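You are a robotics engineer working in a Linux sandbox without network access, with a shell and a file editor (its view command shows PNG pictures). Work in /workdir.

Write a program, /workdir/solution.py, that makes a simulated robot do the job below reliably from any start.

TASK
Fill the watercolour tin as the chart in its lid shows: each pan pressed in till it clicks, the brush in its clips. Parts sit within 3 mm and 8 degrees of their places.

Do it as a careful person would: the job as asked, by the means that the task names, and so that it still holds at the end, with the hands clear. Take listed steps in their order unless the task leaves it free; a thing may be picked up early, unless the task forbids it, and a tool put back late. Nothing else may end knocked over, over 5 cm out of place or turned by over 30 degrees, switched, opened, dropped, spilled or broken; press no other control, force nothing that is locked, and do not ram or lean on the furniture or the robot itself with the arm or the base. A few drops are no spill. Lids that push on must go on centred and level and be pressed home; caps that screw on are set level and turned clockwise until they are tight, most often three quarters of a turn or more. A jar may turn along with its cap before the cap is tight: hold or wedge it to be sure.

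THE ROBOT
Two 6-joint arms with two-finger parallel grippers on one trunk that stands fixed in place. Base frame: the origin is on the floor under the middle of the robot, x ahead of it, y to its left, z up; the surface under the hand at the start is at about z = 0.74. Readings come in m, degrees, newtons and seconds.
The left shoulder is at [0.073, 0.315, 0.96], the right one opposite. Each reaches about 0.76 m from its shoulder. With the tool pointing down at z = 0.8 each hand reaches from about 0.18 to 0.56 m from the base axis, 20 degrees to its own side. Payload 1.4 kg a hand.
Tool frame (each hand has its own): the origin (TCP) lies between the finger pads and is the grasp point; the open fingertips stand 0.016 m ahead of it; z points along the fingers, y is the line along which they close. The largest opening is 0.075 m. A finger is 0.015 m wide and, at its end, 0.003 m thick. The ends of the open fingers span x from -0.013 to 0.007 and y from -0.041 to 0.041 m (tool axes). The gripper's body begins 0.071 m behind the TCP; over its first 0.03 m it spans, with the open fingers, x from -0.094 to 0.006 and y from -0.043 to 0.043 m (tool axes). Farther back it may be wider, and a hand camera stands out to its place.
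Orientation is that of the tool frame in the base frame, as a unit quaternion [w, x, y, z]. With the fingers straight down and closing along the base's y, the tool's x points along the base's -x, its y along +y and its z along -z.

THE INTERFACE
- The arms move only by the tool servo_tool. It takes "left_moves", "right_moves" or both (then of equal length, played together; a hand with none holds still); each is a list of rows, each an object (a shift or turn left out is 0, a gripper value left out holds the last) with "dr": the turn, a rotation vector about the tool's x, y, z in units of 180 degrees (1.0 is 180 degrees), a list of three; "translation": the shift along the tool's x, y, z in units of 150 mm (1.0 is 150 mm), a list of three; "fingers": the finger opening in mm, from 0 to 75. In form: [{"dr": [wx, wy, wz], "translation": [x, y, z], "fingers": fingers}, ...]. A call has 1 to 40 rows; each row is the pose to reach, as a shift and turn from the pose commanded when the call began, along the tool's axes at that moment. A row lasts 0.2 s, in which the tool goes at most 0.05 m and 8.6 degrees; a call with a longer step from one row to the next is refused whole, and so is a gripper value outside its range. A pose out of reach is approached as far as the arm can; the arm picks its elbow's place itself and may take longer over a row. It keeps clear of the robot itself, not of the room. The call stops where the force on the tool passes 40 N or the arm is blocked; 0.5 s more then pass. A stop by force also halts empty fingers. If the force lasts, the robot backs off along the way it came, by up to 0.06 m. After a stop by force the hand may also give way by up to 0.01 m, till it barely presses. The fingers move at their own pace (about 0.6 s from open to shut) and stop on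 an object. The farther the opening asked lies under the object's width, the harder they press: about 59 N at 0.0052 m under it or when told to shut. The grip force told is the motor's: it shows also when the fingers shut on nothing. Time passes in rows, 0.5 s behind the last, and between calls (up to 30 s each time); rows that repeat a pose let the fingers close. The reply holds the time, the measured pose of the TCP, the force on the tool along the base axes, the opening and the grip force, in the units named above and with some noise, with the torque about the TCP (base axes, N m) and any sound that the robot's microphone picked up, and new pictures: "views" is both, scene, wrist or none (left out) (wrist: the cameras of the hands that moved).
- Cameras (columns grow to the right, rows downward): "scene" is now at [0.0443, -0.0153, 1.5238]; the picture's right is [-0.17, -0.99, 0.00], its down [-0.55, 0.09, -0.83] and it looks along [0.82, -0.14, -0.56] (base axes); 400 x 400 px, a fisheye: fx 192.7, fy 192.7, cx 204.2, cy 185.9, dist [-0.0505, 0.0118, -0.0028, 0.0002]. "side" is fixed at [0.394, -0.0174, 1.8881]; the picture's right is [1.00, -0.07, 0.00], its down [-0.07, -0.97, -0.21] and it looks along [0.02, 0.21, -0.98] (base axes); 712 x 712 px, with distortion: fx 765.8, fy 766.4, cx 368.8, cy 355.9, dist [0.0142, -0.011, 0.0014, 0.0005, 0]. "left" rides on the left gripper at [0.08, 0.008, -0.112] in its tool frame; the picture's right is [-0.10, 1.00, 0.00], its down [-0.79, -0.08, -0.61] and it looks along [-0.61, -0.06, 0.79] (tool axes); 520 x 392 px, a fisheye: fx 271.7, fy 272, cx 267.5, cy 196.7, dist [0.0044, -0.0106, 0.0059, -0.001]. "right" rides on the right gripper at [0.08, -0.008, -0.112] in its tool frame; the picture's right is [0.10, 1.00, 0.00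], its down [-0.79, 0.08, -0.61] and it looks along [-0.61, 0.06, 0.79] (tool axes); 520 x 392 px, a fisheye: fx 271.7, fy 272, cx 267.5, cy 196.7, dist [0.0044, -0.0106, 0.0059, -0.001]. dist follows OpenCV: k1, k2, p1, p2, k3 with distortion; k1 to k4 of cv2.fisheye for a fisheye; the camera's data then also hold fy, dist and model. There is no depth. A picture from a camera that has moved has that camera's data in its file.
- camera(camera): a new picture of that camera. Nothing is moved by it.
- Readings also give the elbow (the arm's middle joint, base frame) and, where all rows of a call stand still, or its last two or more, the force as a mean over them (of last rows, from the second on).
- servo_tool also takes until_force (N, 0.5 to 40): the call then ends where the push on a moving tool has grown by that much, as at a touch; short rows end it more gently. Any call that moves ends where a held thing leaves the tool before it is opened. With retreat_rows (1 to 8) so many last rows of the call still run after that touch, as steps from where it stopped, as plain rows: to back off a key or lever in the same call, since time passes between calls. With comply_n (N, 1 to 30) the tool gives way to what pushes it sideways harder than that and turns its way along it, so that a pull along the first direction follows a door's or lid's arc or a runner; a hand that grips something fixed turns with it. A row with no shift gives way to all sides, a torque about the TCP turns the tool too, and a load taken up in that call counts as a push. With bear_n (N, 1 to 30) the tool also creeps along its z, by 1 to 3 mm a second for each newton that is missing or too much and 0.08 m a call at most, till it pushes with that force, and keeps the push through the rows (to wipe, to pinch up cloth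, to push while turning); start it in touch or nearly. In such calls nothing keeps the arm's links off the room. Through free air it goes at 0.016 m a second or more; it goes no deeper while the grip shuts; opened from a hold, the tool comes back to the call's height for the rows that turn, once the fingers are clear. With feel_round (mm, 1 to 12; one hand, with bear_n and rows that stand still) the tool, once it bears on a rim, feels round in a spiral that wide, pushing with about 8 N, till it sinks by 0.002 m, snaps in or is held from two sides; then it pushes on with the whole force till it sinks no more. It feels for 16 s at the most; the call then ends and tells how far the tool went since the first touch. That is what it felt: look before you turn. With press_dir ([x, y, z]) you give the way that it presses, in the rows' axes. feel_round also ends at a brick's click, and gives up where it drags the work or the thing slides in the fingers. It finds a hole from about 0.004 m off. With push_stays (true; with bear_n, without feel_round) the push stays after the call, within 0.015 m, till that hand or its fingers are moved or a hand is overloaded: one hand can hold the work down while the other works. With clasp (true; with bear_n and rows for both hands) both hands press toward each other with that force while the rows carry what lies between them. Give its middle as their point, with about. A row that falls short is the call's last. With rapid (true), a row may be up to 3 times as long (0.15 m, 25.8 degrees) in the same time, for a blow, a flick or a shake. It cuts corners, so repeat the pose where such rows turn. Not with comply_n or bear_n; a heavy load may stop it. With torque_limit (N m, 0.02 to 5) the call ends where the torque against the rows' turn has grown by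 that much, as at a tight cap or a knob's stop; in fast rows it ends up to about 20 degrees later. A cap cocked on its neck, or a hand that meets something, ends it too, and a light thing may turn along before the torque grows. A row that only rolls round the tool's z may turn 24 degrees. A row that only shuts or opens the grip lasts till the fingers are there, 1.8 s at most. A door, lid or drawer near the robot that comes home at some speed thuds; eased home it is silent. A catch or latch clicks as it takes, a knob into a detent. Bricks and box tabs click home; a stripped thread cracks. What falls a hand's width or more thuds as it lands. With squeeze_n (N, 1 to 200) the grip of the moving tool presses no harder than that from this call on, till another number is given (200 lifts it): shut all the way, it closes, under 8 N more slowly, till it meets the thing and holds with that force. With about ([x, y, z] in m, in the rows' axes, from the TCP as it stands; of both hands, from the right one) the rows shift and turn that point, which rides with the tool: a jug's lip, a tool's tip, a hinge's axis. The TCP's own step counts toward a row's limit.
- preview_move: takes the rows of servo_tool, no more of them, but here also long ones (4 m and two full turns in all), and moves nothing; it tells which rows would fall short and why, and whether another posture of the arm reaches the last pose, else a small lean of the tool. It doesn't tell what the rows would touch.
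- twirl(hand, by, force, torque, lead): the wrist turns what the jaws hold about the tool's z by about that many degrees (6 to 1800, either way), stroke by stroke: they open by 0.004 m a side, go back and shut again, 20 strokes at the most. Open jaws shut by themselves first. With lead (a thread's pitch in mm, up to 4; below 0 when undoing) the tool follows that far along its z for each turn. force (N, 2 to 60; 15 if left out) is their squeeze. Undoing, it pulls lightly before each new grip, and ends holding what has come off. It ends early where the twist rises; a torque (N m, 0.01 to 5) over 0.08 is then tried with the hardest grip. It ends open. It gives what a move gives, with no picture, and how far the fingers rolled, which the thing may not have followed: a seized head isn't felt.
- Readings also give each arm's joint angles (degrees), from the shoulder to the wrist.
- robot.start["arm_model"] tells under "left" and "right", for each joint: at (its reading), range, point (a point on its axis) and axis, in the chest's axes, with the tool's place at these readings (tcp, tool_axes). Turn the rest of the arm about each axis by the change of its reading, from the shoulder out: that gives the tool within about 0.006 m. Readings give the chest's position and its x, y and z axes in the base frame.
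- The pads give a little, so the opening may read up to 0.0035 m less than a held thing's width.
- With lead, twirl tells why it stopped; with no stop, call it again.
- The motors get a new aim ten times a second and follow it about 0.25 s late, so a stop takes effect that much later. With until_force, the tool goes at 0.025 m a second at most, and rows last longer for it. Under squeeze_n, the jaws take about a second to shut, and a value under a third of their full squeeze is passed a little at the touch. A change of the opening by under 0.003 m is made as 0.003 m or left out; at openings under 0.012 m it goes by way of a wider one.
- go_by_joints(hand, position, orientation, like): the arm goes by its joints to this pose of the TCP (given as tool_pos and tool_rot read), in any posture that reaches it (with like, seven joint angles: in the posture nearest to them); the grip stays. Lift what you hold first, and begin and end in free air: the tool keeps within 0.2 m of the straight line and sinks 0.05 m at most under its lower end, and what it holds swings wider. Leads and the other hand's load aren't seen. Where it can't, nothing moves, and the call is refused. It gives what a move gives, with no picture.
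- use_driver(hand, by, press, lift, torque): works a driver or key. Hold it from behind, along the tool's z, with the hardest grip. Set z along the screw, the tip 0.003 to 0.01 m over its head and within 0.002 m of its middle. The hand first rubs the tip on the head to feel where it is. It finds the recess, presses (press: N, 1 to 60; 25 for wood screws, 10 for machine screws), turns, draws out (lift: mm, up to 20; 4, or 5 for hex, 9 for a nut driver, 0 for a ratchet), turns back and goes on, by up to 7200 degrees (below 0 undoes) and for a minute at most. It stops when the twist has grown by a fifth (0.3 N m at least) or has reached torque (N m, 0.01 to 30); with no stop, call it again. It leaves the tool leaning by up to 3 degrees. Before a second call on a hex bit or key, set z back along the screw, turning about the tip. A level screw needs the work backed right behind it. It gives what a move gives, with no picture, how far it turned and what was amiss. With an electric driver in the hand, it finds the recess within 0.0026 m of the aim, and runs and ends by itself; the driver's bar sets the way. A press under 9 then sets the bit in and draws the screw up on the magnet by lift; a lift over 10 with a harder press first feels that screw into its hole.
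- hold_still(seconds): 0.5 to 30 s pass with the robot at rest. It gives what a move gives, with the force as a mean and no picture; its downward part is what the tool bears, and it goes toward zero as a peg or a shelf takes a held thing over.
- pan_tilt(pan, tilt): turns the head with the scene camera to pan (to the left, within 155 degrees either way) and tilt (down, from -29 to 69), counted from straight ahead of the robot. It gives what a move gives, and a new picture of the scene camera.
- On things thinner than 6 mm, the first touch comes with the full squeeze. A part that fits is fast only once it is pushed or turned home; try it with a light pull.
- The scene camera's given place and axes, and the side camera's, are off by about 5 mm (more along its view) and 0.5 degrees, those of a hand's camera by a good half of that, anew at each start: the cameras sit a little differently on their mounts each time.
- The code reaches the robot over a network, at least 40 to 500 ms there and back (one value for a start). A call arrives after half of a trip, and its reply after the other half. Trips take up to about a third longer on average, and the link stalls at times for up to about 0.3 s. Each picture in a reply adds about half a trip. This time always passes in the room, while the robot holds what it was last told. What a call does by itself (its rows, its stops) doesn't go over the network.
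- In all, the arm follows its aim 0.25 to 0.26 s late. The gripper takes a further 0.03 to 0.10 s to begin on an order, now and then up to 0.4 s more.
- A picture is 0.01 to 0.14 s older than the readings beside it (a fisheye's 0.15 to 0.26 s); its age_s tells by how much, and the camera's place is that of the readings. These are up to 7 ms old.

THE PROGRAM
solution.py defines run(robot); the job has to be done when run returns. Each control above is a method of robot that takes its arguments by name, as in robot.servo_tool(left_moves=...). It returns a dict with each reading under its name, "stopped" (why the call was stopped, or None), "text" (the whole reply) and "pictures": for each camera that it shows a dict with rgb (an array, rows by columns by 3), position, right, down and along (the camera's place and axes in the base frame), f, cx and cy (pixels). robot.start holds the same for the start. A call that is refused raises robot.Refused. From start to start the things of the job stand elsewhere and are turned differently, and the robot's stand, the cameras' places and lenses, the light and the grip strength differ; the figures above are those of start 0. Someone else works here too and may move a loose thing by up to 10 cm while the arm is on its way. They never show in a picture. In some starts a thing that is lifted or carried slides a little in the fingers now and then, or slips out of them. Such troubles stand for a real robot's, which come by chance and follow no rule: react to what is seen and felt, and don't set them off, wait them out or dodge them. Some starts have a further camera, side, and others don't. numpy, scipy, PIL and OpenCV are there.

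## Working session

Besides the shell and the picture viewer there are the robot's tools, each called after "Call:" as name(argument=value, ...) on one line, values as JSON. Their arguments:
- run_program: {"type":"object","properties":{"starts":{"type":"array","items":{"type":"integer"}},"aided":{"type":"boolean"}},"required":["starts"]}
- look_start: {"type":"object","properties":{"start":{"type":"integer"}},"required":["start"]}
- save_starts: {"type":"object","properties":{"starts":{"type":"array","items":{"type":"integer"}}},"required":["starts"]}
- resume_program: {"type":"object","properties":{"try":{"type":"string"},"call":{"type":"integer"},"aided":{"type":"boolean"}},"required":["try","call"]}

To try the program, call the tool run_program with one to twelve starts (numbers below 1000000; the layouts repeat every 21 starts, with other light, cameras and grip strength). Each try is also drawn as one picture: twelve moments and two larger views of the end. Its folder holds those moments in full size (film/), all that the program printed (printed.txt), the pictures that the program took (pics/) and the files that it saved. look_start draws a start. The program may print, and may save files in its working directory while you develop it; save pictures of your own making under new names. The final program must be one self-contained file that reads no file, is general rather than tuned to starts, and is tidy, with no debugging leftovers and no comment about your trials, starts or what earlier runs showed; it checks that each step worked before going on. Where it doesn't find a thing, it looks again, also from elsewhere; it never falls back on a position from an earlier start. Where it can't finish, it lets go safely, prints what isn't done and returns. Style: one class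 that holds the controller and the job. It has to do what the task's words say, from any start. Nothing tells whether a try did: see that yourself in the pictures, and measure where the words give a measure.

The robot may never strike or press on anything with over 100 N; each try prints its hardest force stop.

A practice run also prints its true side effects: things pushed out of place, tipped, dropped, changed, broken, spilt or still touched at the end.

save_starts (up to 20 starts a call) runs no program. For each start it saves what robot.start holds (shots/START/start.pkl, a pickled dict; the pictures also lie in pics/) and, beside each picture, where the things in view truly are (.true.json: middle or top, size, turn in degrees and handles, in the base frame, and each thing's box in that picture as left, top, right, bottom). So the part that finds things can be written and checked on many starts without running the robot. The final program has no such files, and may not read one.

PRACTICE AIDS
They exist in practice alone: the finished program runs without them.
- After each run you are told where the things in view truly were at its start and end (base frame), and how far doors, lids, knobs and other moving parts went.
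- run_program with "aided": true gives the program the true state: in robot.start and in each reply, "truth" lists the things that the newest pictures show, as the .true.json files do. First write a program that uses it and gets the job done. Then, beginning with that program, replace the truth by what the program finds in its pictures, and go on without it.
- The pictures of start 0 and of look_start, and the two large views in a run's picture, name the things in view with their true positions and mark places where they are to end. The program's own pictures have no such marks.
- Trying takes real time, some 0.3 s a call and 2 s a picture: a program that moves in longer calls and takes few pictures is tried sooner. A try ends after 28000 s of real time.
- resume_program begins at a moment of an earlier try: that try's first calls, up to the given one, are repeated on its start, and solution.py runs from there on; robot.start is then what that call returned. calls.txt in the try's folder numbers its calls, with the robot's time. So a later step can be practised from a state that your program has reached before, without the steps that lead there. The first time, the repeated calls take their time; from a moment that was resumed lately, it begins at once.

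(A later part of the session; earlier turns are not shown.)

```bash
cd /workdir/dev; wc -l p1.py p2.py p3.py p4.py dbg.py; sed -n 1,420p p4.py
```

```text
   208 p1.py
   256 p2.py
   472 p3.py
  1050 p4.py
   101 dbg.py
  2087 total
from p3 import *


# ---------------------------------------------------------------- the job

BRUSH_SLOT = 8
GOALS = np.concatenate([WELLS, [CLIPS]])
PAN_TURNS, BRUSH_TURNS = spin(2, [0, np.pi]), spin(0, [0.0])
PAN_GRASPS = pinches((0, 90), np.arange(-30, 56, 5), 0.001)
DEEP_GRASPS = pinches((0, 90, 180, 270), np.arange(-70, 71, 7), -0.001)
# Grasps that are not square to the thing (turns about the tool's x and z), and what speaks against each.
SKEWS = np.array([(s * a, s * b, 3 + (a + b) / 5) for a, b in ((12, 0), (0, 12), (0, 24), (24, 0)) for s in (-1, 1)])
BRUSH_GRASPS = (shift(grid([0], (0, -0.003, 0.003, -0.007, 0.007), [0]))[:, None]
                @ pinches((0, 180), np.arange(-15, 41, 5), -0.002)).reshape(-1, 4, 4)
PAN_POKES = pokes((0, 90), np.arange(-20, 31, 5), 0.006)
# Ways of setting a pan down (turns about its x and y), and what speaks against each.
POSTURES = np.array([(0, 0, 0)] + [(s * x, s * y, cost) for s in (-1, 1) for x, y, cost in (
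    (20, 0, 1.3), (35, 0, 2.3), (90, 0, 14), (105, 0, 18), (0, 20, 1.3), (0, 35, 2.3), (0, 90, 10), (0, 105, 12), (0, 113, 15))])
TIN_PARTS = ([(shift((0, s * 0.0445, 0.0065)), np.array([0.103, 0.0015, 0.0065])) for s in (-1, 1)]
             + [(shift((s * 0.1015, 0, 0.0065)), np.array([0.0015, 0.046, 0.0065])) for s in (-1, 1)]
             + [(shift((0, WELL_Y, 0.0045)), np.array([0.089, 0.0175, 0.0045]))])
HAND = hand_balls(0.04)
HAND_BODY = HAND[HAND[:, 2] < -0.06]
SIGHT_LINE = np.linspace((0.075, 0, -0.105, 0.012), (0.012, 0, -0.003, 0.012), 8)
ROBOT_BODY = [(shift((0, 0, 0.5)), np.array([0.155, 1, 0.355])), (shift((0, 0, 1)), np.array([0.11, 1, 1]))]
BODY_ROOM = 0.035
CLICK_FORCES = (8, 14, 19, 24)
# What is estimated: for each arm six joint offsets and a twist of its base, then the lid's angle, then the tin's x, y and heading.
ARM_STATE, LID_STATE = {"left": slice(0, 12), "right": slice(12, 24)}, 24
ARM_UNITS = np.array([DEG] * 9 + [0.001] * 3)
ARM_MEAN = ARM_UNITS * (0, 0.3, 0.3, 0, 0, 0, 0, -0.45, 0, 0, 0, 1.5)
ARM_SPREAD = ARM_UNITS * (0.55, 0.4, 0.5, 1.8, 1.6, 1.8, 0.3, 0.3, 0.05, 12, 8, 1.5)
ARM_NOISE = np.diag([0.2 * DEG] * 3 + [0.0006] * 3 + [0.1 * DEG]) ** 2


def tin_pose(state):
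    return shift(state[..., -3:] * (1, 1, 0) + TABLE * UP) @ spin(2, state[..., -1])


def nearest_turn(pose, turns, other):
    """Of the poses in which a thing looks the same, the one turned most like the other."""
    options = pose @ turns
    return options[(options[:, :3, :3] * other[:3, :3]).sum((1, 2)).argmax()]


def certainty(costs):
    """By how much the best paint explains a colour better than the next one."""
    return np.diff(np.sort(costs), axis=-1)[..., 0]


def new_pan(pose):
    return SimpleNamespace(half=PAN, turns=PAN_TURNS, pose=pose, sightings=[], past=np.zeros(WHITE), tries=0, flat=False)


def beside(sighting, point):
    """How far the line of sight to a sighting passes by a point."""
    return norm(np.cross(point - place(sighting.pose), unit(place(sighting.pose) - place(sighting.view.pose))))


def squared(grasps):
    """Grasps as they are once the shut fingers have turned the thing square to them and centred it."""
    closing = grasps[:, :3, 1]
    axis = np.sign(closing) * (np.abs(closing) == np.abs(closing).max(1, keepdims=True))
    angle = np.arccos(np.minimum((closing * axis).sum(1, keepdims=True), 1))
    grasps = twist(np.hstack([angle * unit(np.cross(closing, axis)), 0 * axis])) @ grasps
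    return frame(grasps[:, :3, :3], place(grasps) * (axis == 0))


def width(thing, grasp):
    return round(2 * thing.half @ np.abs(grasp[:3, 1]), 3)


class Job:
    """Moves the arms, keeps track of the things on the table and fills the tin."""

    def __init__(self, robot):
        self.robot, self.reply = robot, robot.start
        self.base = {hand: shift(np.add(robot.start["chest position"], at)) for hand, at in SHOULDER.items()}
        self.mount, self.aim, self.drag = dict(CAMERA_MOUNT), {}, {hand: np.zeros(6) for hand in SHOULDER}
        self.state = np.r_[ARM_MEAN, ARM_MEAN, 0, 0, 0, 0]
        self.doubt = np.diag(np.r_[ARM_SPREAD, ARM_SPREAD, 0.1 * DEG, 1, 1, 1]) ** 2
        self.hand, self.load, self.slot, self.pressed, self.target, self.failed = None, None, None, None, None, False
        self.edge, self.cabinet, self.chart = WORK_AREA[1, 0], -1.0, np.zeros((len(WELLS), WHITE))
        self.pans, self.brush, self.rests, self.misses, self.lookouts, self.glances = [], None, [], [], [], 0
        self.seated, self.clicked = set(), set()
        self.tries, self.insertions, self.pokes = np.zeros((3, len(GOALS)), int)

    # ------------------------------------------------------------ where the arms are

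    @property
    def tin(self):
        return tin_pose(self.state)

    @property
    def boxes(self):
        return tin_boxes(self.tin, self.state[LID_STATE])

    def joints(self, hand):
        """The joint angles, sharpened by the tool's position and corrected for the joints' play."""
        q = (np.delete(self.reply[hand + "_joint angles"], 2) - JOINT_ZERO) * JOINT_SIGN[hand] * DEG
        slopes = jacobian(self.base[hand], q)
        off = self.reply[hand + "_tool_pos"] - place(forward(self.base[hand], q))
        q += slopes.T @ np.linalg.solve(slopes @ slopes.T + np.eye(3) / 16, off)
        return q - PLAY * np.clip((self.aim.get(hand, q) - q) / DEAD_BAND, -1, 1)

    def tool(self, hand, q=None, state=None):
        """Where the tool truly is at joint angles q."""
        x = (self.state if state is None else state)[..., ARM_STATE[hand]]
        q = (self.joints(hand) if q is None else q) + x[..., :6]
        return forward(self.base[hand] @ twist(x[..., 6:]), stretched(q, -shortfall(q, x[..., 9:])))

    def reach(self, hand, poses):
        """The joint angles that truly bring the tool to the poses."""
        x = self.state[ARM_STATE[hand]]
        q = plain = backward(self.base[hand] @ twist(x[6:]), poses)
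        for _ in range(4):
            q = stretched(plain, shortfall(q, x[9:]))
        return q - x[:6]

    def learn(self, residuals, noise, gate=np.inf):
        """Improve the estimate of the arms and the tin by one Kalman step, unless the residuals are implausible."""
        r = residuals(self.state + 1e-6 * np.eye(len(self.state) + 1, len(self.state), -1))
        slopes = (r[1:] - r[0]).T / 1e-6
        weight = np.linalg.inv(slopes @ self.doubt @ slopes.T + noise)
        if r[0] @ weight @ r[0] > gate:
            return False
        gain = self.doubt @ slopes.T @ weight
        self.state = self.state - gain @ r[0]
        self.doubt = self.doubt - gain @ slopes @ self.doubt
        self.doubt = (self.doubt + self.doubt.T) / 2
        return True

    # ------------------------------------------------------------ moving

    def anchor(self, hand):
        """Command the pose that the hand has, so that its aim is known."""
        q = self.joints(hand)
        pose = forward(self.base[hand], q)
        self.reply = self.robot.go_by_joints(
            hand=hand, position=place(pose).tolist(), like=list(self.reply[hand + "_joint angles"]),
            orientation=np.roll(Rotation.from_matrix(pose[:3, :3]).as_quat(), 1).tolist())
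        self.aim[hand] = q

    def play(self, aims, fingers=None, views="none"):
        """Send the working arm through a list of aims for its joints, in rows as short as need be."""
        hand, path = self.hand, [self.aim[self.hand]]
        for aim in np.clip(aims, JOINT_LOW, JOINT_HIGH):
            poses = forward(self.base[hand], np.linspace(path[-1], aim, 9))
            steps = untwist(inverse(poses[:-1]) @ poses[1:])
            count = int(8 * max(norm(steps[:, 3:]).max() / 0.044, norm(steps[:, :3]).max() / (7.7 * DEG))) + 1
            path += list(np.linspace(path[-1], aim, count + 1)[1:])
        while len(path) > 1:
            part, path = np.array(path[:41]), path[40:]
            poses = forward(self.base[hand], part)
            rows = [{"dr": (x[:3] / np.pi).tolist(), "translation": (x[3:] / 0.15).tolist()}
                    for x in untwist(inverse(poses[0]) @ poses[1:])]
            if fingers is not None:
                rows[0]["fingers"] = float(min(1000 * fingers, 75))
            self.reply = self.robot.servo_tool(**{hand + "_moves": rows}, views=views)
            self.aim[hand] = part[-1]
            self.listen()
            if self.reply["stopped"] or "out of reach" in self.reply["text"]:
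                del self.aim[hand]
                self.aim[hand] = self.joints(hand)
                raise RuntimeError(self.reply["stopped"] or "the arm fell short of its pose")

    def listen(self):
        """A click means that the pan being pressed has gone home, a pop that one near the hand has sprung loose."""
        heard = str(self.reply.get("heard"))
        if self.pressed and ("snap" in heard or "click" in heard):
            self.seat(self.pressed)
        if "pop" in heard:
            self.pressed = None
            for slot in self.seated - {BRUSH_SLOT}:
                if norm(place(self.tin @ WELLS[slot]) - place(self.tool(self.hand))) < 0.042:
                    self.unseat(slot)

    def grip(self, opening):
        self.play([self.aim[self.hand]], opening)

    def body_room(self, hand, q):
        """How far the hand stays from the robot's own body at joint angles q."""
        return clearance(forward(self.base[hand], q), HAND, ROBOT_BODY).min(-1)

    def lifted(self, q):
        """The joint angles raised till the hand and its load clear the robot and everything on and around the table."""
        balls = hand_balls(0.05)
        lowest = (apply(self.tool(self.hand, q), balls[:, :3])[:, 2] - balls[:, 3]).min()
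        q = rise(q, max(SAFE_HEIGHT + (0.012 if self.load else 0) - lowest, 0))
        for _ in range(3):
            q = stretched(q, max(BODY_ROOM - self.body_room(self.hand, q), 0))
        return q

    def follow(self, path, fingers=None):
        """Move through joint angles, each joint's aim leading it by as much as it lags."""
        q = self.joints(self.hand)
        lead, aims = self.aim[self.hand] - q, []
        for before, after in zip([q] + path, path):
            lead = np.where(np.abs(after - before) > 0.2 * DEG, np.choose(after > before, usual_lag(after)), lead)
            aims.append(after + lead)
        self.play(aims + aims[-1:], fingers)

    def climb(self, q):
        """The way from joint angles straight up to a safe height, slow while the hand is low."""
        return list(q + np.outer((0, 0.03, 0.06, 0.1, 0.18, 0.38, 0.68, 1), self.lifted(q) - q))

    def travel(self, q, fingers=None):
        """Go up, across and straight down to joint angles; the fingers move only once the hand is up."""
        up, down = self.climb(self.joints(self.hand)), self.climb(q)[::-1]
        across = [self.lifted(between) for between in np.linspace(up[-1], down[0], 6)[1:-1]]
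        if np.abs(up[-1] - up[0]).max() > DEG:
            self.follow(up[1:])
            self.anchor(self.hand)
        self.follow((across if np.abs(up[-1] - down[0]).max() > 3 * DEG else []) + down, fingers)

    def head_for(self, tool, height, fingers=None):
        """Travel to some height over a pose of the tool; should the step fail, that pose is shunned later."""
        self.target = tool
        self.travel(rise(self.reach(self.hand, tool), height), fingers)

    def use(self, hand):
        """Make this the working hand, after putting the other one out of the way."""
        if self.hand not in (hand, None):
            self.travel(np.array([42 if self.hand == "left" else -42, 5, 12, -17, 0, 0]) * DEG)
        if hand not in (self.hand, None):
            self.anchor(hand)
        self.hand = hand

    def lead(self, q, forwards, share=1.0):
        """How far the aims must lead the joints to turn them one way, or a share of that."""
        lag = usual_lag(q)
        return lag.mean(0) + share * (np.choose(forwards, lag) + self.drag[self.hand] * (forwards == (RUN_UP > 0)) - lag.mean(0))

    def holding(self):
        """The aims, eased so that no joint is about to slip."""
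        q = self.joints(self.hand)
        return np.clip(self.aim[self.hand], q + self.lead(q, False, 0.55), q + self.lead(q, True, 0.55))

    def settle(self, goal):
        """Move the joints finely. Those of the wrist stick and slip, so they always end with the same short run."""
        q = self.joints(self.hand)
        moving, start = np.abs(goal - q) > FINEST_STEP, goal - RUN_UP
        first, last = start > q, np.where(RUN_UP, RUN_UP > 0, goal > q)
        there, end = start + self.lead(q, first), goal + self.lead(q, last)
        count = min(3 + int(np.abs(start - q)[moving].max(initial=0) / (0.5 * DEG)), 12)
        aims = [*np.linspace(q + self.lead(q, first, 0.7), there, count), there,
                *np.linspace(start + self.lead(q, last), end, 5), end, end, goal + self.lead(q, last, 0.55)]
        self.play(np.where(moving, aims, self.holding()))
        missed = np.clip(goal - self.joints(self.hand), -0.4 * DEG, 0.4 * DEG)
        self.drag[self.hand] += 0.25 * moving * (RUN_UP != 0) * (missed - 0.3 * self.drag[self.hand])

    def sunk(self, q, held, level):
        """The joint angles with the shoulder alone turned till a frame that rides with the tool is at a level."""
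        q = q.copy()
        for _ in range(2):
            heights = (self.tool(self.hand, q + np.outer((0, 1e-4), np.eye(6)[1])) @ held)[:, 2, 3]
            q[1] += (level - heights[0]) * 1e-4 / (heights[1] - heights[0])
        return q

    def line_up(self, target, held, hover, slack):
        """Hover over the target so that a frame that rides with the tool is centred on it after sinking 4 mm.

        The swing and the elbow cannot be set finely, so the other joints make up for their small errors.
        """
        hand, fine = self.hand, [1, 3, 4, 5]
        gate = shift((hover - 0.004) * UP) @ target
        ideal = self.reach(hand, gate @ inverse(held))
        if leeway(ideal) < -DEG:
            raise RuntimeError("the place has gone out of reach")

        def errors(q):
            poses = self.tool(hand, q) @ held
            return np.concatenate([place(poses) - place(gate), untwist(poses @ inverse(gate))[..., 2:3]], -1)

        for attempt in range(8):
            if self.slot in self.seated:
                return
            q = self.joints(hand)
            miss = errors(self.sunk(q, held, gate[2, 3]))
            if norm(miss * (1, 1, 0, 0.03)) < slack * (1 + attempt / 8) and abs(errors(q)[2] - 0.0045) < 0.0015 + slack:
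                return
            goal = np.where(np.abs(ideal - q) > DEG * np.array([0.45, 0, 1.8 / np.cos(q[2] - 14 * DEG), 0, 0, 0]), ideal, q)
            for _ in range(3):
                near = errors(goal + np.vstack([np.zeros(6), 1e-5 * np.eye(6)[fine]]))
                goal[fine] -= np.linalg.solve((near[1:] - near[0]).T / 1e-5, near[0])
            self.settle(self.sunk(goal, held, gate[2, 3] + 0.0045))

    def sink(self, target, held):
        """Lower a frame that rides with the tool to the target's level, by the shoulder alone."""
        shoulder = np.arange(6) == 1
        for attempt in range(5):
            q, aim = self.joints(self.hand), self.aim[self.hand]
            way = self.sunk(q, held, target[2, 3] + 0.0005) - q
            if way[1] < (0.17 if attempt else 0.08) * DEG or self.slot in self.seated:
                return
            start, end = aim if attempt else q + self.lead(q, True, 0.7), q + way + self.lead(q, True)
            aims = np.linspace(start, np.maximum(end, start + 0.17 * DEG), 3 + min(int(way[1] / (0.1 * DEG)), 10))
            self.play(np.where(shoulder, [*aims, aims[-1]], self.holding()))

    def press(self, forces):
        """Press straight down, harder and harder till the pan clicks, and ease off. Gives False if it sits on an edge."""
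        rest, q = self.aim[self.hand], self.joints(self.hand)
        push = -jacobian(self.base[self.hand], q)[2] / STIFFNESS
        most = ((10.3 * DEG - (rest - q) * np.sign(push)) / (np.abs(push) + 1e-9)).min()
        level, entered = TABLE + WELLS[0, 2, 3] + 0.0026 + 0.0004 * self.insertions[self.slot], True
        for force in np.unique(np.minimum(forces, most)):
            if entered and self.slot not in self.seated:
                self.play(np.linspace(self.aim[self.hand], rest + force * push, 5)[[1, 2, 3, 4, 4]])
                entered = force < 12 or not self.load or (self.tool(self.hand) @ self.load.held)[2, 3] < level - force * GIVE
        self.play(np.linspace(self.aim[self.hand], self.joints(self.hand), 7)[1:])
        return entered

    def back_off(self):
        self.follow(list(rise(self.joints(self.hand), np.array([0.004, 0.008, 0.012]))))

    # ------------------------------------------------------------ looking

    def view(self):
        """A picture from the working hand, with the hand and its load masked."""
        hand = self.hand
        self.play([self.aim[hand]], views="wrist")
        view = make_view(self.reply["pictures"][hand], self.tool(hand) @ self.mount[hand])
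        view.gap = self.reply[hand + "_finger_gap"]
        cover_hand(view, self.mount[hand], view.gap)
        classify(view)
        view.bare = view.free.copy()
        if self.load:
            self.check_load()
            self.track_load(view)
        return view

    def head_view(self):
        self.reply = self.robot.pan_tilt(pan=0, tilt=62)
        picture = self.reply["pictures"]["scene"]
        axes = Rotation.from_matrix(np.array([picture["right"], picture["down"], picture["along"]]).T)
        view = make_view(picture, frame(axes.as_matrix(), picture["position"]))
        classify(view)
        return view

    def look_at(self, point, roll=0.0, lean=0):
        """A view of a point from a safe height, the hand leaning outwards and rolling only as far as it must."""
        point = np.array([point[0], point[1], TABLE + 0.01])
        away = point - place(self.base[self.hand])
        rolls, leans = grid([np.clip(roll / DEG, -105, 105), 0, 50, -50, 100, -100], np.arange(lean, 66, 3)).T * DEG
        poses = (shift(point) @ spin(2, np.arctan2(away[1], away[0])) @ spin(1, -leans) @ spin(2, rolls)
                 @ DOWN @ shift(np.outer(-0.14 / np.cos(leans), UP)))
        q = self.reach(self.hand, poses)
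        fine = (leeway(q) > 6 * DEG) & (self.body_room(self.hand, q) > BODY_ROOM)
        if not fine.any():
            raise RuntimeError("there is no way to look at that place")
        lid, half = self.boxes[1]
        blocked = hidden(point, place(poses @ self.mount[self.hand]), [(lid, half + 0.008)])
        best = np.where(fine, leans + 0.2 * np.abs(rolls - roll) + blocked, np.inf).argmin()
        self.travel(self.lifted(q[best]), None if self.load else 0.075)
        return self.view()

    def find_mount(self):
        """Measure where the working hand's camera sits, from its view of the fingers against the table."""
        side, best = 1 if self.hand == "left" else -1, 0.5
        for spot in ((0.36, 0.36 * side), (0.36, 0.22 * side), (0.42, 0.42 * side)):
            views = [self.look_at(spot, lean=10)]
            self.play([self.aim[self.hand]] * 4, 0.02)
            mount, share = fit_mount(views + [self.view()], CAMERA_MOUNT[self.hand])
            if share > best:
                self.mount[self.hand], best = mount, share
            if share > 0.75:
                return

    def loosen_tin(self, distance, pose=None):
        """Allow for the tin having moved about this far, or having gone to a new pose."""
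        self.doubt[-4:, -4:] += np.diag([min(3 * distance, 0.03) * self.tries.any(), distance, distance, 10 * distance]) ** 2
        if pose is not None:
            self.state[-3:] = pose[0, 3], pose[1, 3], np.arctan2(pose[1, 0], pose[0, 0])

    def see_tin(self, view, search=False):
        """The tin's pose as the view has it, or None. What the view shows also calibrates the arm and reads the chart."""
        fit = track_tin(view, self.tin, self.state[LID_STATE])
        if search or (fit.shown > 110 and not fit.good):
            fits = [fit] + [track_tin(view, guess, self.state[LID_STATE]) for guess in search_tin(view, self.edge)]
            fit = max(fits, key=lambda fit: fit.count * fit.sure)
        if not fit.good or (search and not fit.sure):
            return None
        hand, q, seen = self.hand, self.joints(self.hand), inverse(view.pose) @ fit.pose
        noise = 4 * np.linalg.inv(fit.stiffness) + ARM_NOISE

        def residuals(state):
            off = untwist(inverse(self.tool(hand, q, state) @ self.mount[hand] @ seen) @ tin_pose(state))
            return np.concatenate([off, state[..., LID_STATE, None] - fit.lid], -1)

        if not self.learn(residuals, noise, 27):
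            if not fit.sure or not (search or fit.count > 90 or self.in_tin(place(self.tool(hand))[None])[0]):
                return None
            self.loosen_tin(0.03, fit.pose)
            if not self.learn(residuals, noise, 50):
                self.doubt[ARM_STATE[hand], ARM_STATE[hand]] += np.diag(0.2 * ARM_SPREAD) ** 2
                return None
        view.pose = self.tool(hand) @ self.mount[hand]
        tin = self.tin @ twist(-ARM_NOISE[:6] @ np.linalg.solve(noise, residuals(self.state)))
        if unit(place(view.pose) - place(tin @ CARD)) @ (tin @ CARD)[:3, 2] > 0.3 and not self.tries.any():
            self.chart += paint_costs(view, tin @ SQUARES)
        return tin

    def find_tin(self):
        """Look for the tin around its last place, then wherever the head sees something like it."""
        for choice, roll in ((None, 0), (0, 60), (None, -60), (1, 0), (2, 0), (0, 0), (None, 90), (None, -90)):
            if choice is not None:
                self.use_head(choice)
            if self.see_tin(self.look_at(place(self.tin), roll * DEG), True) is not None:
                return
        raise RuntimeError("the tin is not to be found")

    def use_head(self, choice=0):
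        """Get the hands out of the way and look for the tin and the table's far edge with the head."""
        hand = self.hand
        self.use(None)
        view = self.head_view()
        self.edge = far_edge(view)
        self.cabinet = cabinet_end(view, self.edge)
        self.loosen_tin(0.03, search_tin(view, self.edge)[choice])
        self.use(hand)
```

```bash
cd /workdir/dev; sed -n 420,740p p4.py
```

```text
        self.use(hand)

    def on_table(self, points):
        return (points[:, 0] > self.edge - 0.42) & (points[:, 0] < self.edge) & (np.abs(points[:, 1]) < 0.48)

    def in_tin(self, points):
        return (np.abs(apply(inverse(self.tin), points)[:, :2]) < (0.104, 0.047)).all(1)

    def masked(self, view, inside):
        """A copy of the view for finding things inside the tin or beside it, with the rest of the tin masked."""
        view, (tray, lid) = copy(view), self.boxes
        view.free, view.tin, view.ground, view.sought, view.wells = view.free.copy(), self.tin, WOOD, range(WOOD), []
        cover_boxes(view, [lid] + (self.seated_boxes() if inside else [tray]))
        if inside:
            empty = [slot for slot in range(len(WELLS)) if slot not in self.seated]
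            view.ground, view.sought = WHITE, [self.colours()[slot] for slot in empty if self.tries[slot]]
            view.wells = shift(0.001 * UP) @ self.tin @ WELLS[empty]
        return view

    def seated_boxes(self):
        return [(self.tin @ GOALS[slot], BRUSH if slot == BRUSH_SLOT else PAN) for slot in self.seated]

    def take_stock(self, view, around=None):
        """Note the pans and the brush that the view shows, or just those around a point, and forget what has gone."""
        def wanted(points):
            return self.on_table(points) & (True if around is None else norm(points - around) < 0.13)

        self.see_tin(view)
        table, tray = self.masked(view, False), self.masked(view, True)
        fit = find_brush(tray, wanted) if BRUSH_SLOT not in self.seated else None
        if fit:
            self.note_brush(fit.pose, norm(place(fit.pose) - place(view.pose)))
        brush = [(self.brush.pose, BRUSH)] if self.brush else []
        cover_boxes(table, brush)
        cover_boxes(tray, brush + [(self.tin @ pose, half) for pose, half in TIN_PARTS[:4]])
        sightings = find_pans(table, lambda points: wanted(points) & ~self.in_tin(points))
        sightings += find_pans(tray, lambda points: wanted(points) & self.in_tin(points))
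        unseen = [pan for pan in self.pans if pan is not self.load]
        for sighting in sightings:
            same = [pan for pan in unseen if beside(sighting, place(pan.pose)) < 0.011
                    and norm(place(pan.pose) - place(sighting.pose)) < 0.025]
            if not same:
                same = [new_pan(sighting.pose)]
                self.pans += same
            unseen = [pan for pan in unseen if pan is not same[0]]
            self.note(same[0], sighting)
        for pan in unseen:
            if wanted(place(pan.pose)[None])[0] and norm(place(pan.pose) - place(view.pose)) < 0.31:
                twin = any(norm(place(pan.pose) - place(other.pose)) < 0.014 for other in self.pans if other is not pan)
                if twin or not self.measure(pan, view):
                    self.forget(pan)

    def note_brush(self, pose, distance):
        """Keep the closest sighting of the brush, and where the rests are if it lies on them."""
        if not self.brush or distance < self.brush.distance or norm(place(pose) - place(self.brush.pose)) > 0.02:
            self.brush = SimpleNamespace(half=BRUSH, turns=BRUSH_TURNS, pose=pose, distance=distance, tries=0)
            if not self.tries[BRUSH_SLOT] and pose[2, 3] > TABLE + 0.016:
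                self.rests = [(pose @ shift((x, 0, -0.01)), np.array([0.004, 0.009, 0.01])) for x in (-0.033, 0.033)]

    def note(self, pan, sighting):
        """Add a sighting to what is known of a pan, which rests at one of a few levels."""
        if pan.flat and resting(sighting.pose)[2] > DEG:
            sighting = judge_pans(sighting.view, refit_pan(sighting.view, resting(sighting.pose)[0])[None])[0]
        pan.sightings = pan.sightings[-6:] + [sighting]
        pose, sightings = fuse(pan.sightings)
        pan.pose, pan.colour = nearest_turn(pose, PAN_TURNS, pan.pose), pan.past + sum(s.colour for s in sightings)
        eye = place(sighting.view.pose)
        line = unit(place(sightings[-1].pose) - eye)
        point = eye + line * (line @ (place(pose) - eye))
        bottom, tilted = underside(frame(pose[:3, :3], point)), resting(pose)[2] > DEG
        if self.in_tin(point[None])[0]:
            on_others = any(norm(place(other) - point) < 0.022 for other, _ in self.seated_boxes())
            level = np.clip(bottom, 0.005 if tilted else 0.006, 0.017 if on_others else 0.006 if tilted else 0.008)
        else:
            level = min(0, BOARD, key=lambda level: abs(level - bottom) + pan.flat * level)
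        pan.pose[:3, 3] = point + (0.7 if tilted else 0.9) * line * (level - bottom) / line[2]
        for slot in set(range(len(WELLS))) - self.seated:
            if self.in_well(pan, slot):
                well = nearest_turn(self.tin @ WELLS[slot], PAN_TURNS, pan.pose)
                limit = np.array([0, 0, 5 * DEG, 0.0015, 0.0015, 0])
                pan.pose = shift(0.002 * UP) @ well @ twist(np.clip(untwist(inverse(well) @ pan.pose), -limit, limit))

    def forget(self, thing):
        self.pans = [pan for pan in self.pans if pan is not thing]
        if thing is self.brush:
            self.brush = None

    def measure(self, thing, view, confirmed=False):
        """Bring a thing's pose up to date from a close view, unless that is blocked. Tells whether it is still there."""
        at = place(thing.pose)
        inside = self.in_tin(at[None])[0]
        view = self.masked(view, inside)
        if in_sight(view, project(view, apply(thing.pose, CORNERS * thing.half * 0.7))).mean() < 0.5:
            return True
        if thing is self.brush:
            fit = refit_brush(view, thing.pose)
            if fit.sides > 25:
                thing.pose = fit.pose
            return fit.sides > 12
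        starts = [thing.pose]
        if thing.sightings and not inside and not thing.flat:
            line = at - place(thing.sightings[-1].view.pose)
            starts = [shift(line * (level - underside(thing.pose)) / line[2]) @ thing.pose for level in (0, BOARD)]
        sightings = [judge_pans(view, refit_pan(view, start, lift=0.0003)[None])[0] for start in starts]
        if confirmed or certainty(thing.colour) > 2.5:
            sightings = [s for s in sightings if s.straight > 0.35 and s.misfit < 0.45]
        else:
            sightings = [s for s in sightings if is_pan(s)]
        sightings += find_pans(view, lambda points: norm(points - at) < 0.02)
        sightings = [s for s in sightings if beside(s, at) < 0.012 and s.colour[thing.colour.argmin()] < 5]
        if not sightings:
            return False
        costs = [s.cost + 0.3 * (turn_between(s.pose, thing.pose) > 15 * DEG)
                 for s in judge_pans(view, np.array([s.pose for s in sightings]))]
        sighting = sightings[np.argmin(costs)]
        sighting.colour *= 0.4
        self.note(thing, sighting)
        return True

    def lose(self, thing, near, why):
        """Give up what is known of a thing, so that it is looked for anew."""
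        self.forget(thing)
        self.plan_search(near)
        raise RuntimeError(why)

    def check_load(self):
        """Make sure that the fingers still hold their load; if it has turned in them, it needs another grasp."""
        load, gap = self.load, self.reply[self.hand + "_finger_gap"]
        if gap < 0.004:
            self.load, self.target = None, load.tool
            self.lose(load, place(self.tool(self.hand)), "the fingers do not hold the thing")
        load.precise &= abs(gap + 0.0015 - width(load, inverse(load.held))) < 0.0035

    def track_load(self, view):
        """See how the load sits in the fingers, and mask it."""
        load, tool = self.load, self.tool(self.hand)
        guess, across = tool @ load.grasped, np.abs(load.grasped[1, :3]) > 0.7
        spread = np.r_[np.where(across, 0.03 if load is self.brush else 0.01, 0.004), np.where(across, 0.0004, 0.0012)]
        if load is self.brush:
            fit = track_brush(view, guess, spread * (0.01, 0.7, 1, 3, 1, 0.7))
            if fit.sides > 9:
                load.held = inverse(tool) @ fit.pose
        elif unit(place(view.pose) - place(guess)) @ guess[:3, 2] > 0.25:
            fit = track_paint(view, guess, load.colour.argmin(), spread)
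            if fit.count > 7:
                load.held = inverse(tool) @ fit.pose
        cover(view, apply(inverse(view.pose) @ tool @ load.held, CORNERS * (load.half + 0.002)), 1)

    # ------------------------------------------------------------ planning

    def obstacles(self, but):
        """Everything that the hand must not touch on its way to a thing, as boxes."""
        room = [(shift((0.5, 0, TABLE - 0.103)), np.array([1, 1, 0.1])),
                (shift((self.edge + 0.195, self.cabinet + 1, 0)), np.array([0.2, 1, CABINET_TOP]))]
        tin = [(self.tin @ pose, half) for pose, half in TIN_PARTS] + self.boxes[1:]
        loose = [(thing.pose, thing.half) for thing in self.pans + [self.brush] if thing and thing is not but]
        return ROBOT_BODY + room + tin + self.seated_boxes() + self.rests + loose

    def rate(self, hand, thing, poses, grasps, extra=0.0, pressing=False):
        """The cost of each grasp (last axis) at each pose of a thing: the lower, the more room and the better the view."""
        tools = poses[..., None, :, :] @ grasps
        q = self.reach(hand, tools)
        slant = np.arccos(np.clip(tools[..., 2, :3] @ (0.55, 0, -0.835), -1, 1)) / DEG
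        cost = extra + 3 * np.exp(-np.abs(leeway(q)) / (5 * DEG)) + 3 * np.exp((JOINT_LOW[2] - q[..., 2]) / (10 * DEG))
        lowest = tools[..., 2, 3] + (tools[..., 2, :3] @ HAND_BODY[:, :3].T - HAND_BODY[:, 3]).min(-1)
        fine = (leeway(q) > 3 * DEG) & (lowest > TABLE + 0.003) & (np.abs(tools[..., 2, 1]) < 0.45)
        cost = np.where(fine, cost + (np.maximum(slant - 35, 0) / 20) ** 2 + 8 * tools[..., 2, 1] ** 2, np.inf)
        cost[cost > np.sort(cost, None)[:300][-1]] = np.inf
        boxes, lid = self.obstacles(thing), self.boxes[1:]
        widths = np.array([width(thing, grasp) for grasp in grasps])
        for size in np.unique(widths):
            these = np.isfinite(cost) & (widths == size)
            balls = hand_balls(size + 0.012)
            path = self.tool(hand, rise(q[these][:, None], np.array([0, 0.012, 0.03, 0.055, 0.085, 0.12])))
            room = clearance(path, balls, boxes).min(1)
            fingers, body = room[:, balls[:, 2] > -0.06].min(1), room[:, balls[:, 2] <= -0.06].min(1)
            body = np.minimum(body, clearance(path, balls, lid).min((1, 2)))
            cost[these] += np.where((fingers > -0.001) & (body > 0.001),
                                    3 * np.exp(-fingers / 0.002) + 8 * np.exp(-body / 0.005), np.inf)
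            if pressing:
                shut = clearance(shift(-0.003 * UP) @ path[:, 0], hand_balls(size - 0.002), self.seated_boxes())
                cost[these] += np.exp(-shut.min(1) / 0.0015)
        these = np.isfinite(cost)
        above = self.tool(hand, rise(q[these][:, None], np.array([0.008, 0.03])))
        cost[these] += 2.5 * (clearance(above, SIGHT_LINE, lid).min(2) < 0).sum(1)
        room = self.body_room(hand, rise(q[these][:, None], np.array([0, 0.03, 0.06]))).min(1)
        cost[these] += np.where(room > 0.008, 30 * np.maximum(1 - room / BODY_ROOM, 0) ** 2, np.inf)
        for miss in self.misses:
            off = untwist(inverse(miss) @ tools[these])
            cost[these] += 4 * np.exp(-(norm(off[:, :3]) / (20 * DEG)) ** 2 - (norm(off[:, 3:]) / 0.03) ** 2)
        if pressing:
            lead = -18 * jacobian(self.base[hand], q[these])[:, 2] / STIFFNESS
            free = self.body_room(hand, q[these] + lead) > 0.008
            cost[these] += np.where(free, norm(lead[:, 3:] / (6 * DEG)) ** 2 + (lead[:, 1] / (7 * DEG)) ** 4, np.inf)
        return cost

    def handy(self, thing):
        """Whether a thing lies so plainly that it can be gripped precisely enough to go straight to its slot."""
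        return thing is self.brush or (thing.pose[2, 2] > np.cos(DEG) and not self.in_tin(place(thing.pose)[None])[0])

    def grasps(self, thing, plain, skewed=False):
        """The grasps for a thing, in its own frame, and what speaks against each."""
        if thing is self.brush:
            return BRUSH_GRASPS, 500 * np.abs(BRUSH_GRASPS[:, 1, 3])
        if plain or self.in_tin(place(thing.pose)[None])[0] and thing.pose[2, 2] > 0.9:
            grasps, extra = PAN_GRASPS, 3 * np.abs(PAN_GRASPS[:, 0, 1])
        else:
            axis = np.abs(thing.pose[2, :3]).argmax()
            up, across = np.eye(3)[axis] * np.sign(thing.pose[2, axis]), np.eye(3)[axis - 1]
            grasps = frame(np.stack([across, np.cross(up, across), up], 1)) @ DEEP_GRASPS
            extra = np.zeros(len(grasps))
        if skewed:
            turns, skews = frame(grasps[:, :3, :3]), spin(0, SKEWS[:, :1] * DEG) @ spin(2, SKEWS[:, 1:2] * DEG)
            return (turns @ skews @ inverse(turns) @ grasps).reshape(-1, 4, 4), (extra + SKEWS[:, 2:]).ravel()
        return grasps, extra

    def stops(self, thing, goal):
        """Poses on the free table where a thing can be set down, and the cost of taking it from each to its goal."""
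        spots = grid(self.edge - np.array([0.33, 0.295]), np.arange(-0.3, 0.31, 0.05), [TABLE + thing.half[2]])
        room = clearance(shift(spots + 0.02 * UP), np.zeros((1, 4)), self.obstacles(thing)[4:])[:, 0]
        stops = (shift(spots[room > thing.half.max() + 0.02])[:, None] @ spin(2, np.arange(0, 360, 30) * DEG)).reshape(-1, 4, 4)
        grasps, extra = self.grasps(thing, True)
        onward = np.full(len(stops), 30.0)
        for hand in self.base:
            put = self.rate(hand, thing, goal @ thing.turns, grasps, extra, True).min(0)
            best = np.argsort(put)[:2]
            onward = np.minimum(onward, self.rate(hand, thing, stops[:, None] @ thing.turns, grasps[best], put[best]).min((1, 2)))
        return stops, onward

    def offers(self, thing):
        """For each hand the grasps of a thing where it lies, with their costs; skewed ones only if there is need."""
        offers = []
        for skewed in (False, True):
            grasps, extra = self.grasps(thing, self.handy(thing), skewed)
            for hand in self.base:
                take = self.rate(hand, thing, thing.pose @ thing.turns, grasps, extra + 0.3 * (hand != self.hand))
                offers.append((hand, thing.turns[take.argmin(0)] @ grasps, take.min(0), self.handy(thing) and not skewed))
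            if min(take.min() for _, _, take, _ in offers) < 8:
                break
        return offers

    def plan(self, thing):
        """The best hand, grasp and pose to set the thing at: in its slot, or on the table to be taken anew from there.

        If the thing is in the hand already, only the pose is left to choose.
        """
        goal, plans = shift(0.003 * UP) @ self.tin @ GOALS[self.slot], []
        offers = [(self.hand, inverse(thing.held)[None], np.zeros(1), thing.precise)] if self.load else self.offers(thing)

        def consider(hand, grasps, poses, cost, **details):
            *where, which = np.unravel_index(cost.argmin(), cost.shape)
            plans.append(SimpleNamespace(cost=cost.min(), hand=hand, grasp=grasps[which], pose=poses[tuple(where)], **details))

        for hand, grasps, take, precise in offers:
            poses = goal @ thing.turns
            cost = self.rate(hand, thing, poses, squared(grasps), take + 60 * (not precise), True)
            consider(hand, grasps, poses, cost, final=True, precise=precise)
        if min(plan.cost for plan in plans) > 8:
            stops, onward = self.stops(thing, goal)
            postures = POSTURES[:1 if thing is self.brush else None]
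            leans = spin(0, postures[:, 0] * DEG) @ spin(1, postures[:, 1] * DEG)
            leans[:, 2, 3] = np.abs(leans[:, 2, :3]) @ thing.half - thing.half[2] + 0.0015
            poses = stops[:, None, None] @ leans[:, None] @ thing.turns
            for hand, grasps, take, precise in offers if len(stops) else []:
                best = np.argsort(take)[:60]
                extra = 4 + onward[:, None, None, None] + postures[:, 2, None, None] + take[best]
                cost = self.rate(hand, thing, poses, squared(grasps[best]), extra)
                consider(hand, grasps[best], poses, cost, final=False, precise=precise)
        plan = min(plans, key=lambda plan: plan.cost)
        if not np.isfinite(plan.cost):
            raise RuntimeError("there is no way to take the thing to its place")
        return plan

    def colours(self):
        """The paint that the chart shows for each well."""
        return linear_sum_assignment(self.chart)[1]

    def assign(self):
        """The loose thing for each slot that is still empty, as far as it is known."""
        colours = list(self.colours())
        left = [paint for paint in range(WHITE) if paint not in [colours[slot] for slot in self.seated - {BRUSH_SLOT}]]
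        costs = np.array([pan.colour - pan.colour.min() for pan in self.pans]).reshape(-1, WHITE)
        merits = np.array([3 + 0.2 * min(certainty(pan.colour), 25) - 0.2 * pan.tries for pan in self.pans])
        gains = merits[:, None] - costs[:, left] + 0.1 * np.isin(left, colours)
        pairs = [(i, left[k]) for i, k in zip(*linear_sum_assignment(np.maximum(gains, 0), True)) if gains[i, k] > 0]
        known = [paint for i, paint in pairs if certainty(costs[i]) > 2.5]
        no_doubt = not self.lookouts or all(paint in known or paint in colours for paint in left)
        things = {colours.index(paint): self.pans[i] for i, paint in pairs if paint in colours and (paint in known or no_doubt)}
        if self.brush and BRUSH_SLOT not in self.seated:
            things[BRUSH_SLOT] = self.brush
        return things

    # ------------------------------------------------------------ the steps of the job

    def prepare(self):
        """Calibrate the cameras and the arms on the tin, read its chart and look over the table."""
        for hand in self.base:
            side = 1 if hand == "left" else -1
            reference = backward(self.base[hand], shift((0.44, 0.3 * side, 0.79)) @ DOWN)
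            self.learn(lambda state: place(self.tool(hand, reference, state)) - (0.44, 0.3 * side, 0.792), 0.0025 ** 2 * np.eye(3))
            self.use(hand)
            self.find_mount()
        self.use_head()
        for hand in reversed(self.base):
            self.use(hand)
            self.find_tin()
            for roll, lean, along in ((75, 0, 0.04), (0, 28, 0), (-75, 0, -0.04)):
                self.see_tin(self.look_at(place(self.tin @ shift((along, 0, 0))), roll * DEG, lean))
            for x, y in ((0.1, 0.13), (0.24, 0.13), (0.24, 0.29), (0.1, 0.29)):
                self.take_stock(self.look_at((self.edge - x, y if hand == "left" else -y)))
        for roll, along in grid((-100, -50, 0, 50, 100), (-0.05, 0.05)):
            if np.sort(self.chart, 1)[:, 1].min() > 7:
                break
            self.use("left" if self.tin[1, 3] > 0 else "right")
            self.see_tin(self.look_at(place(self.tin @ shift((along, 0.03, 0))), roll * DEG))
        self.plan_search(place(self.tin))

    def plan_search(self, near):
        """List the places to look at for a missing thing, the nearest first."""
        places = grid(self.edge - np.array([0.08, 0.21, 0.34]), np.arange(-0.4, 0.41, 0.16), (0, 80, -80))
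        places = sorted(places, key=lambda at: norm(at[:2] - near[:2]) + 0.15 * (at[2] != 0))
```

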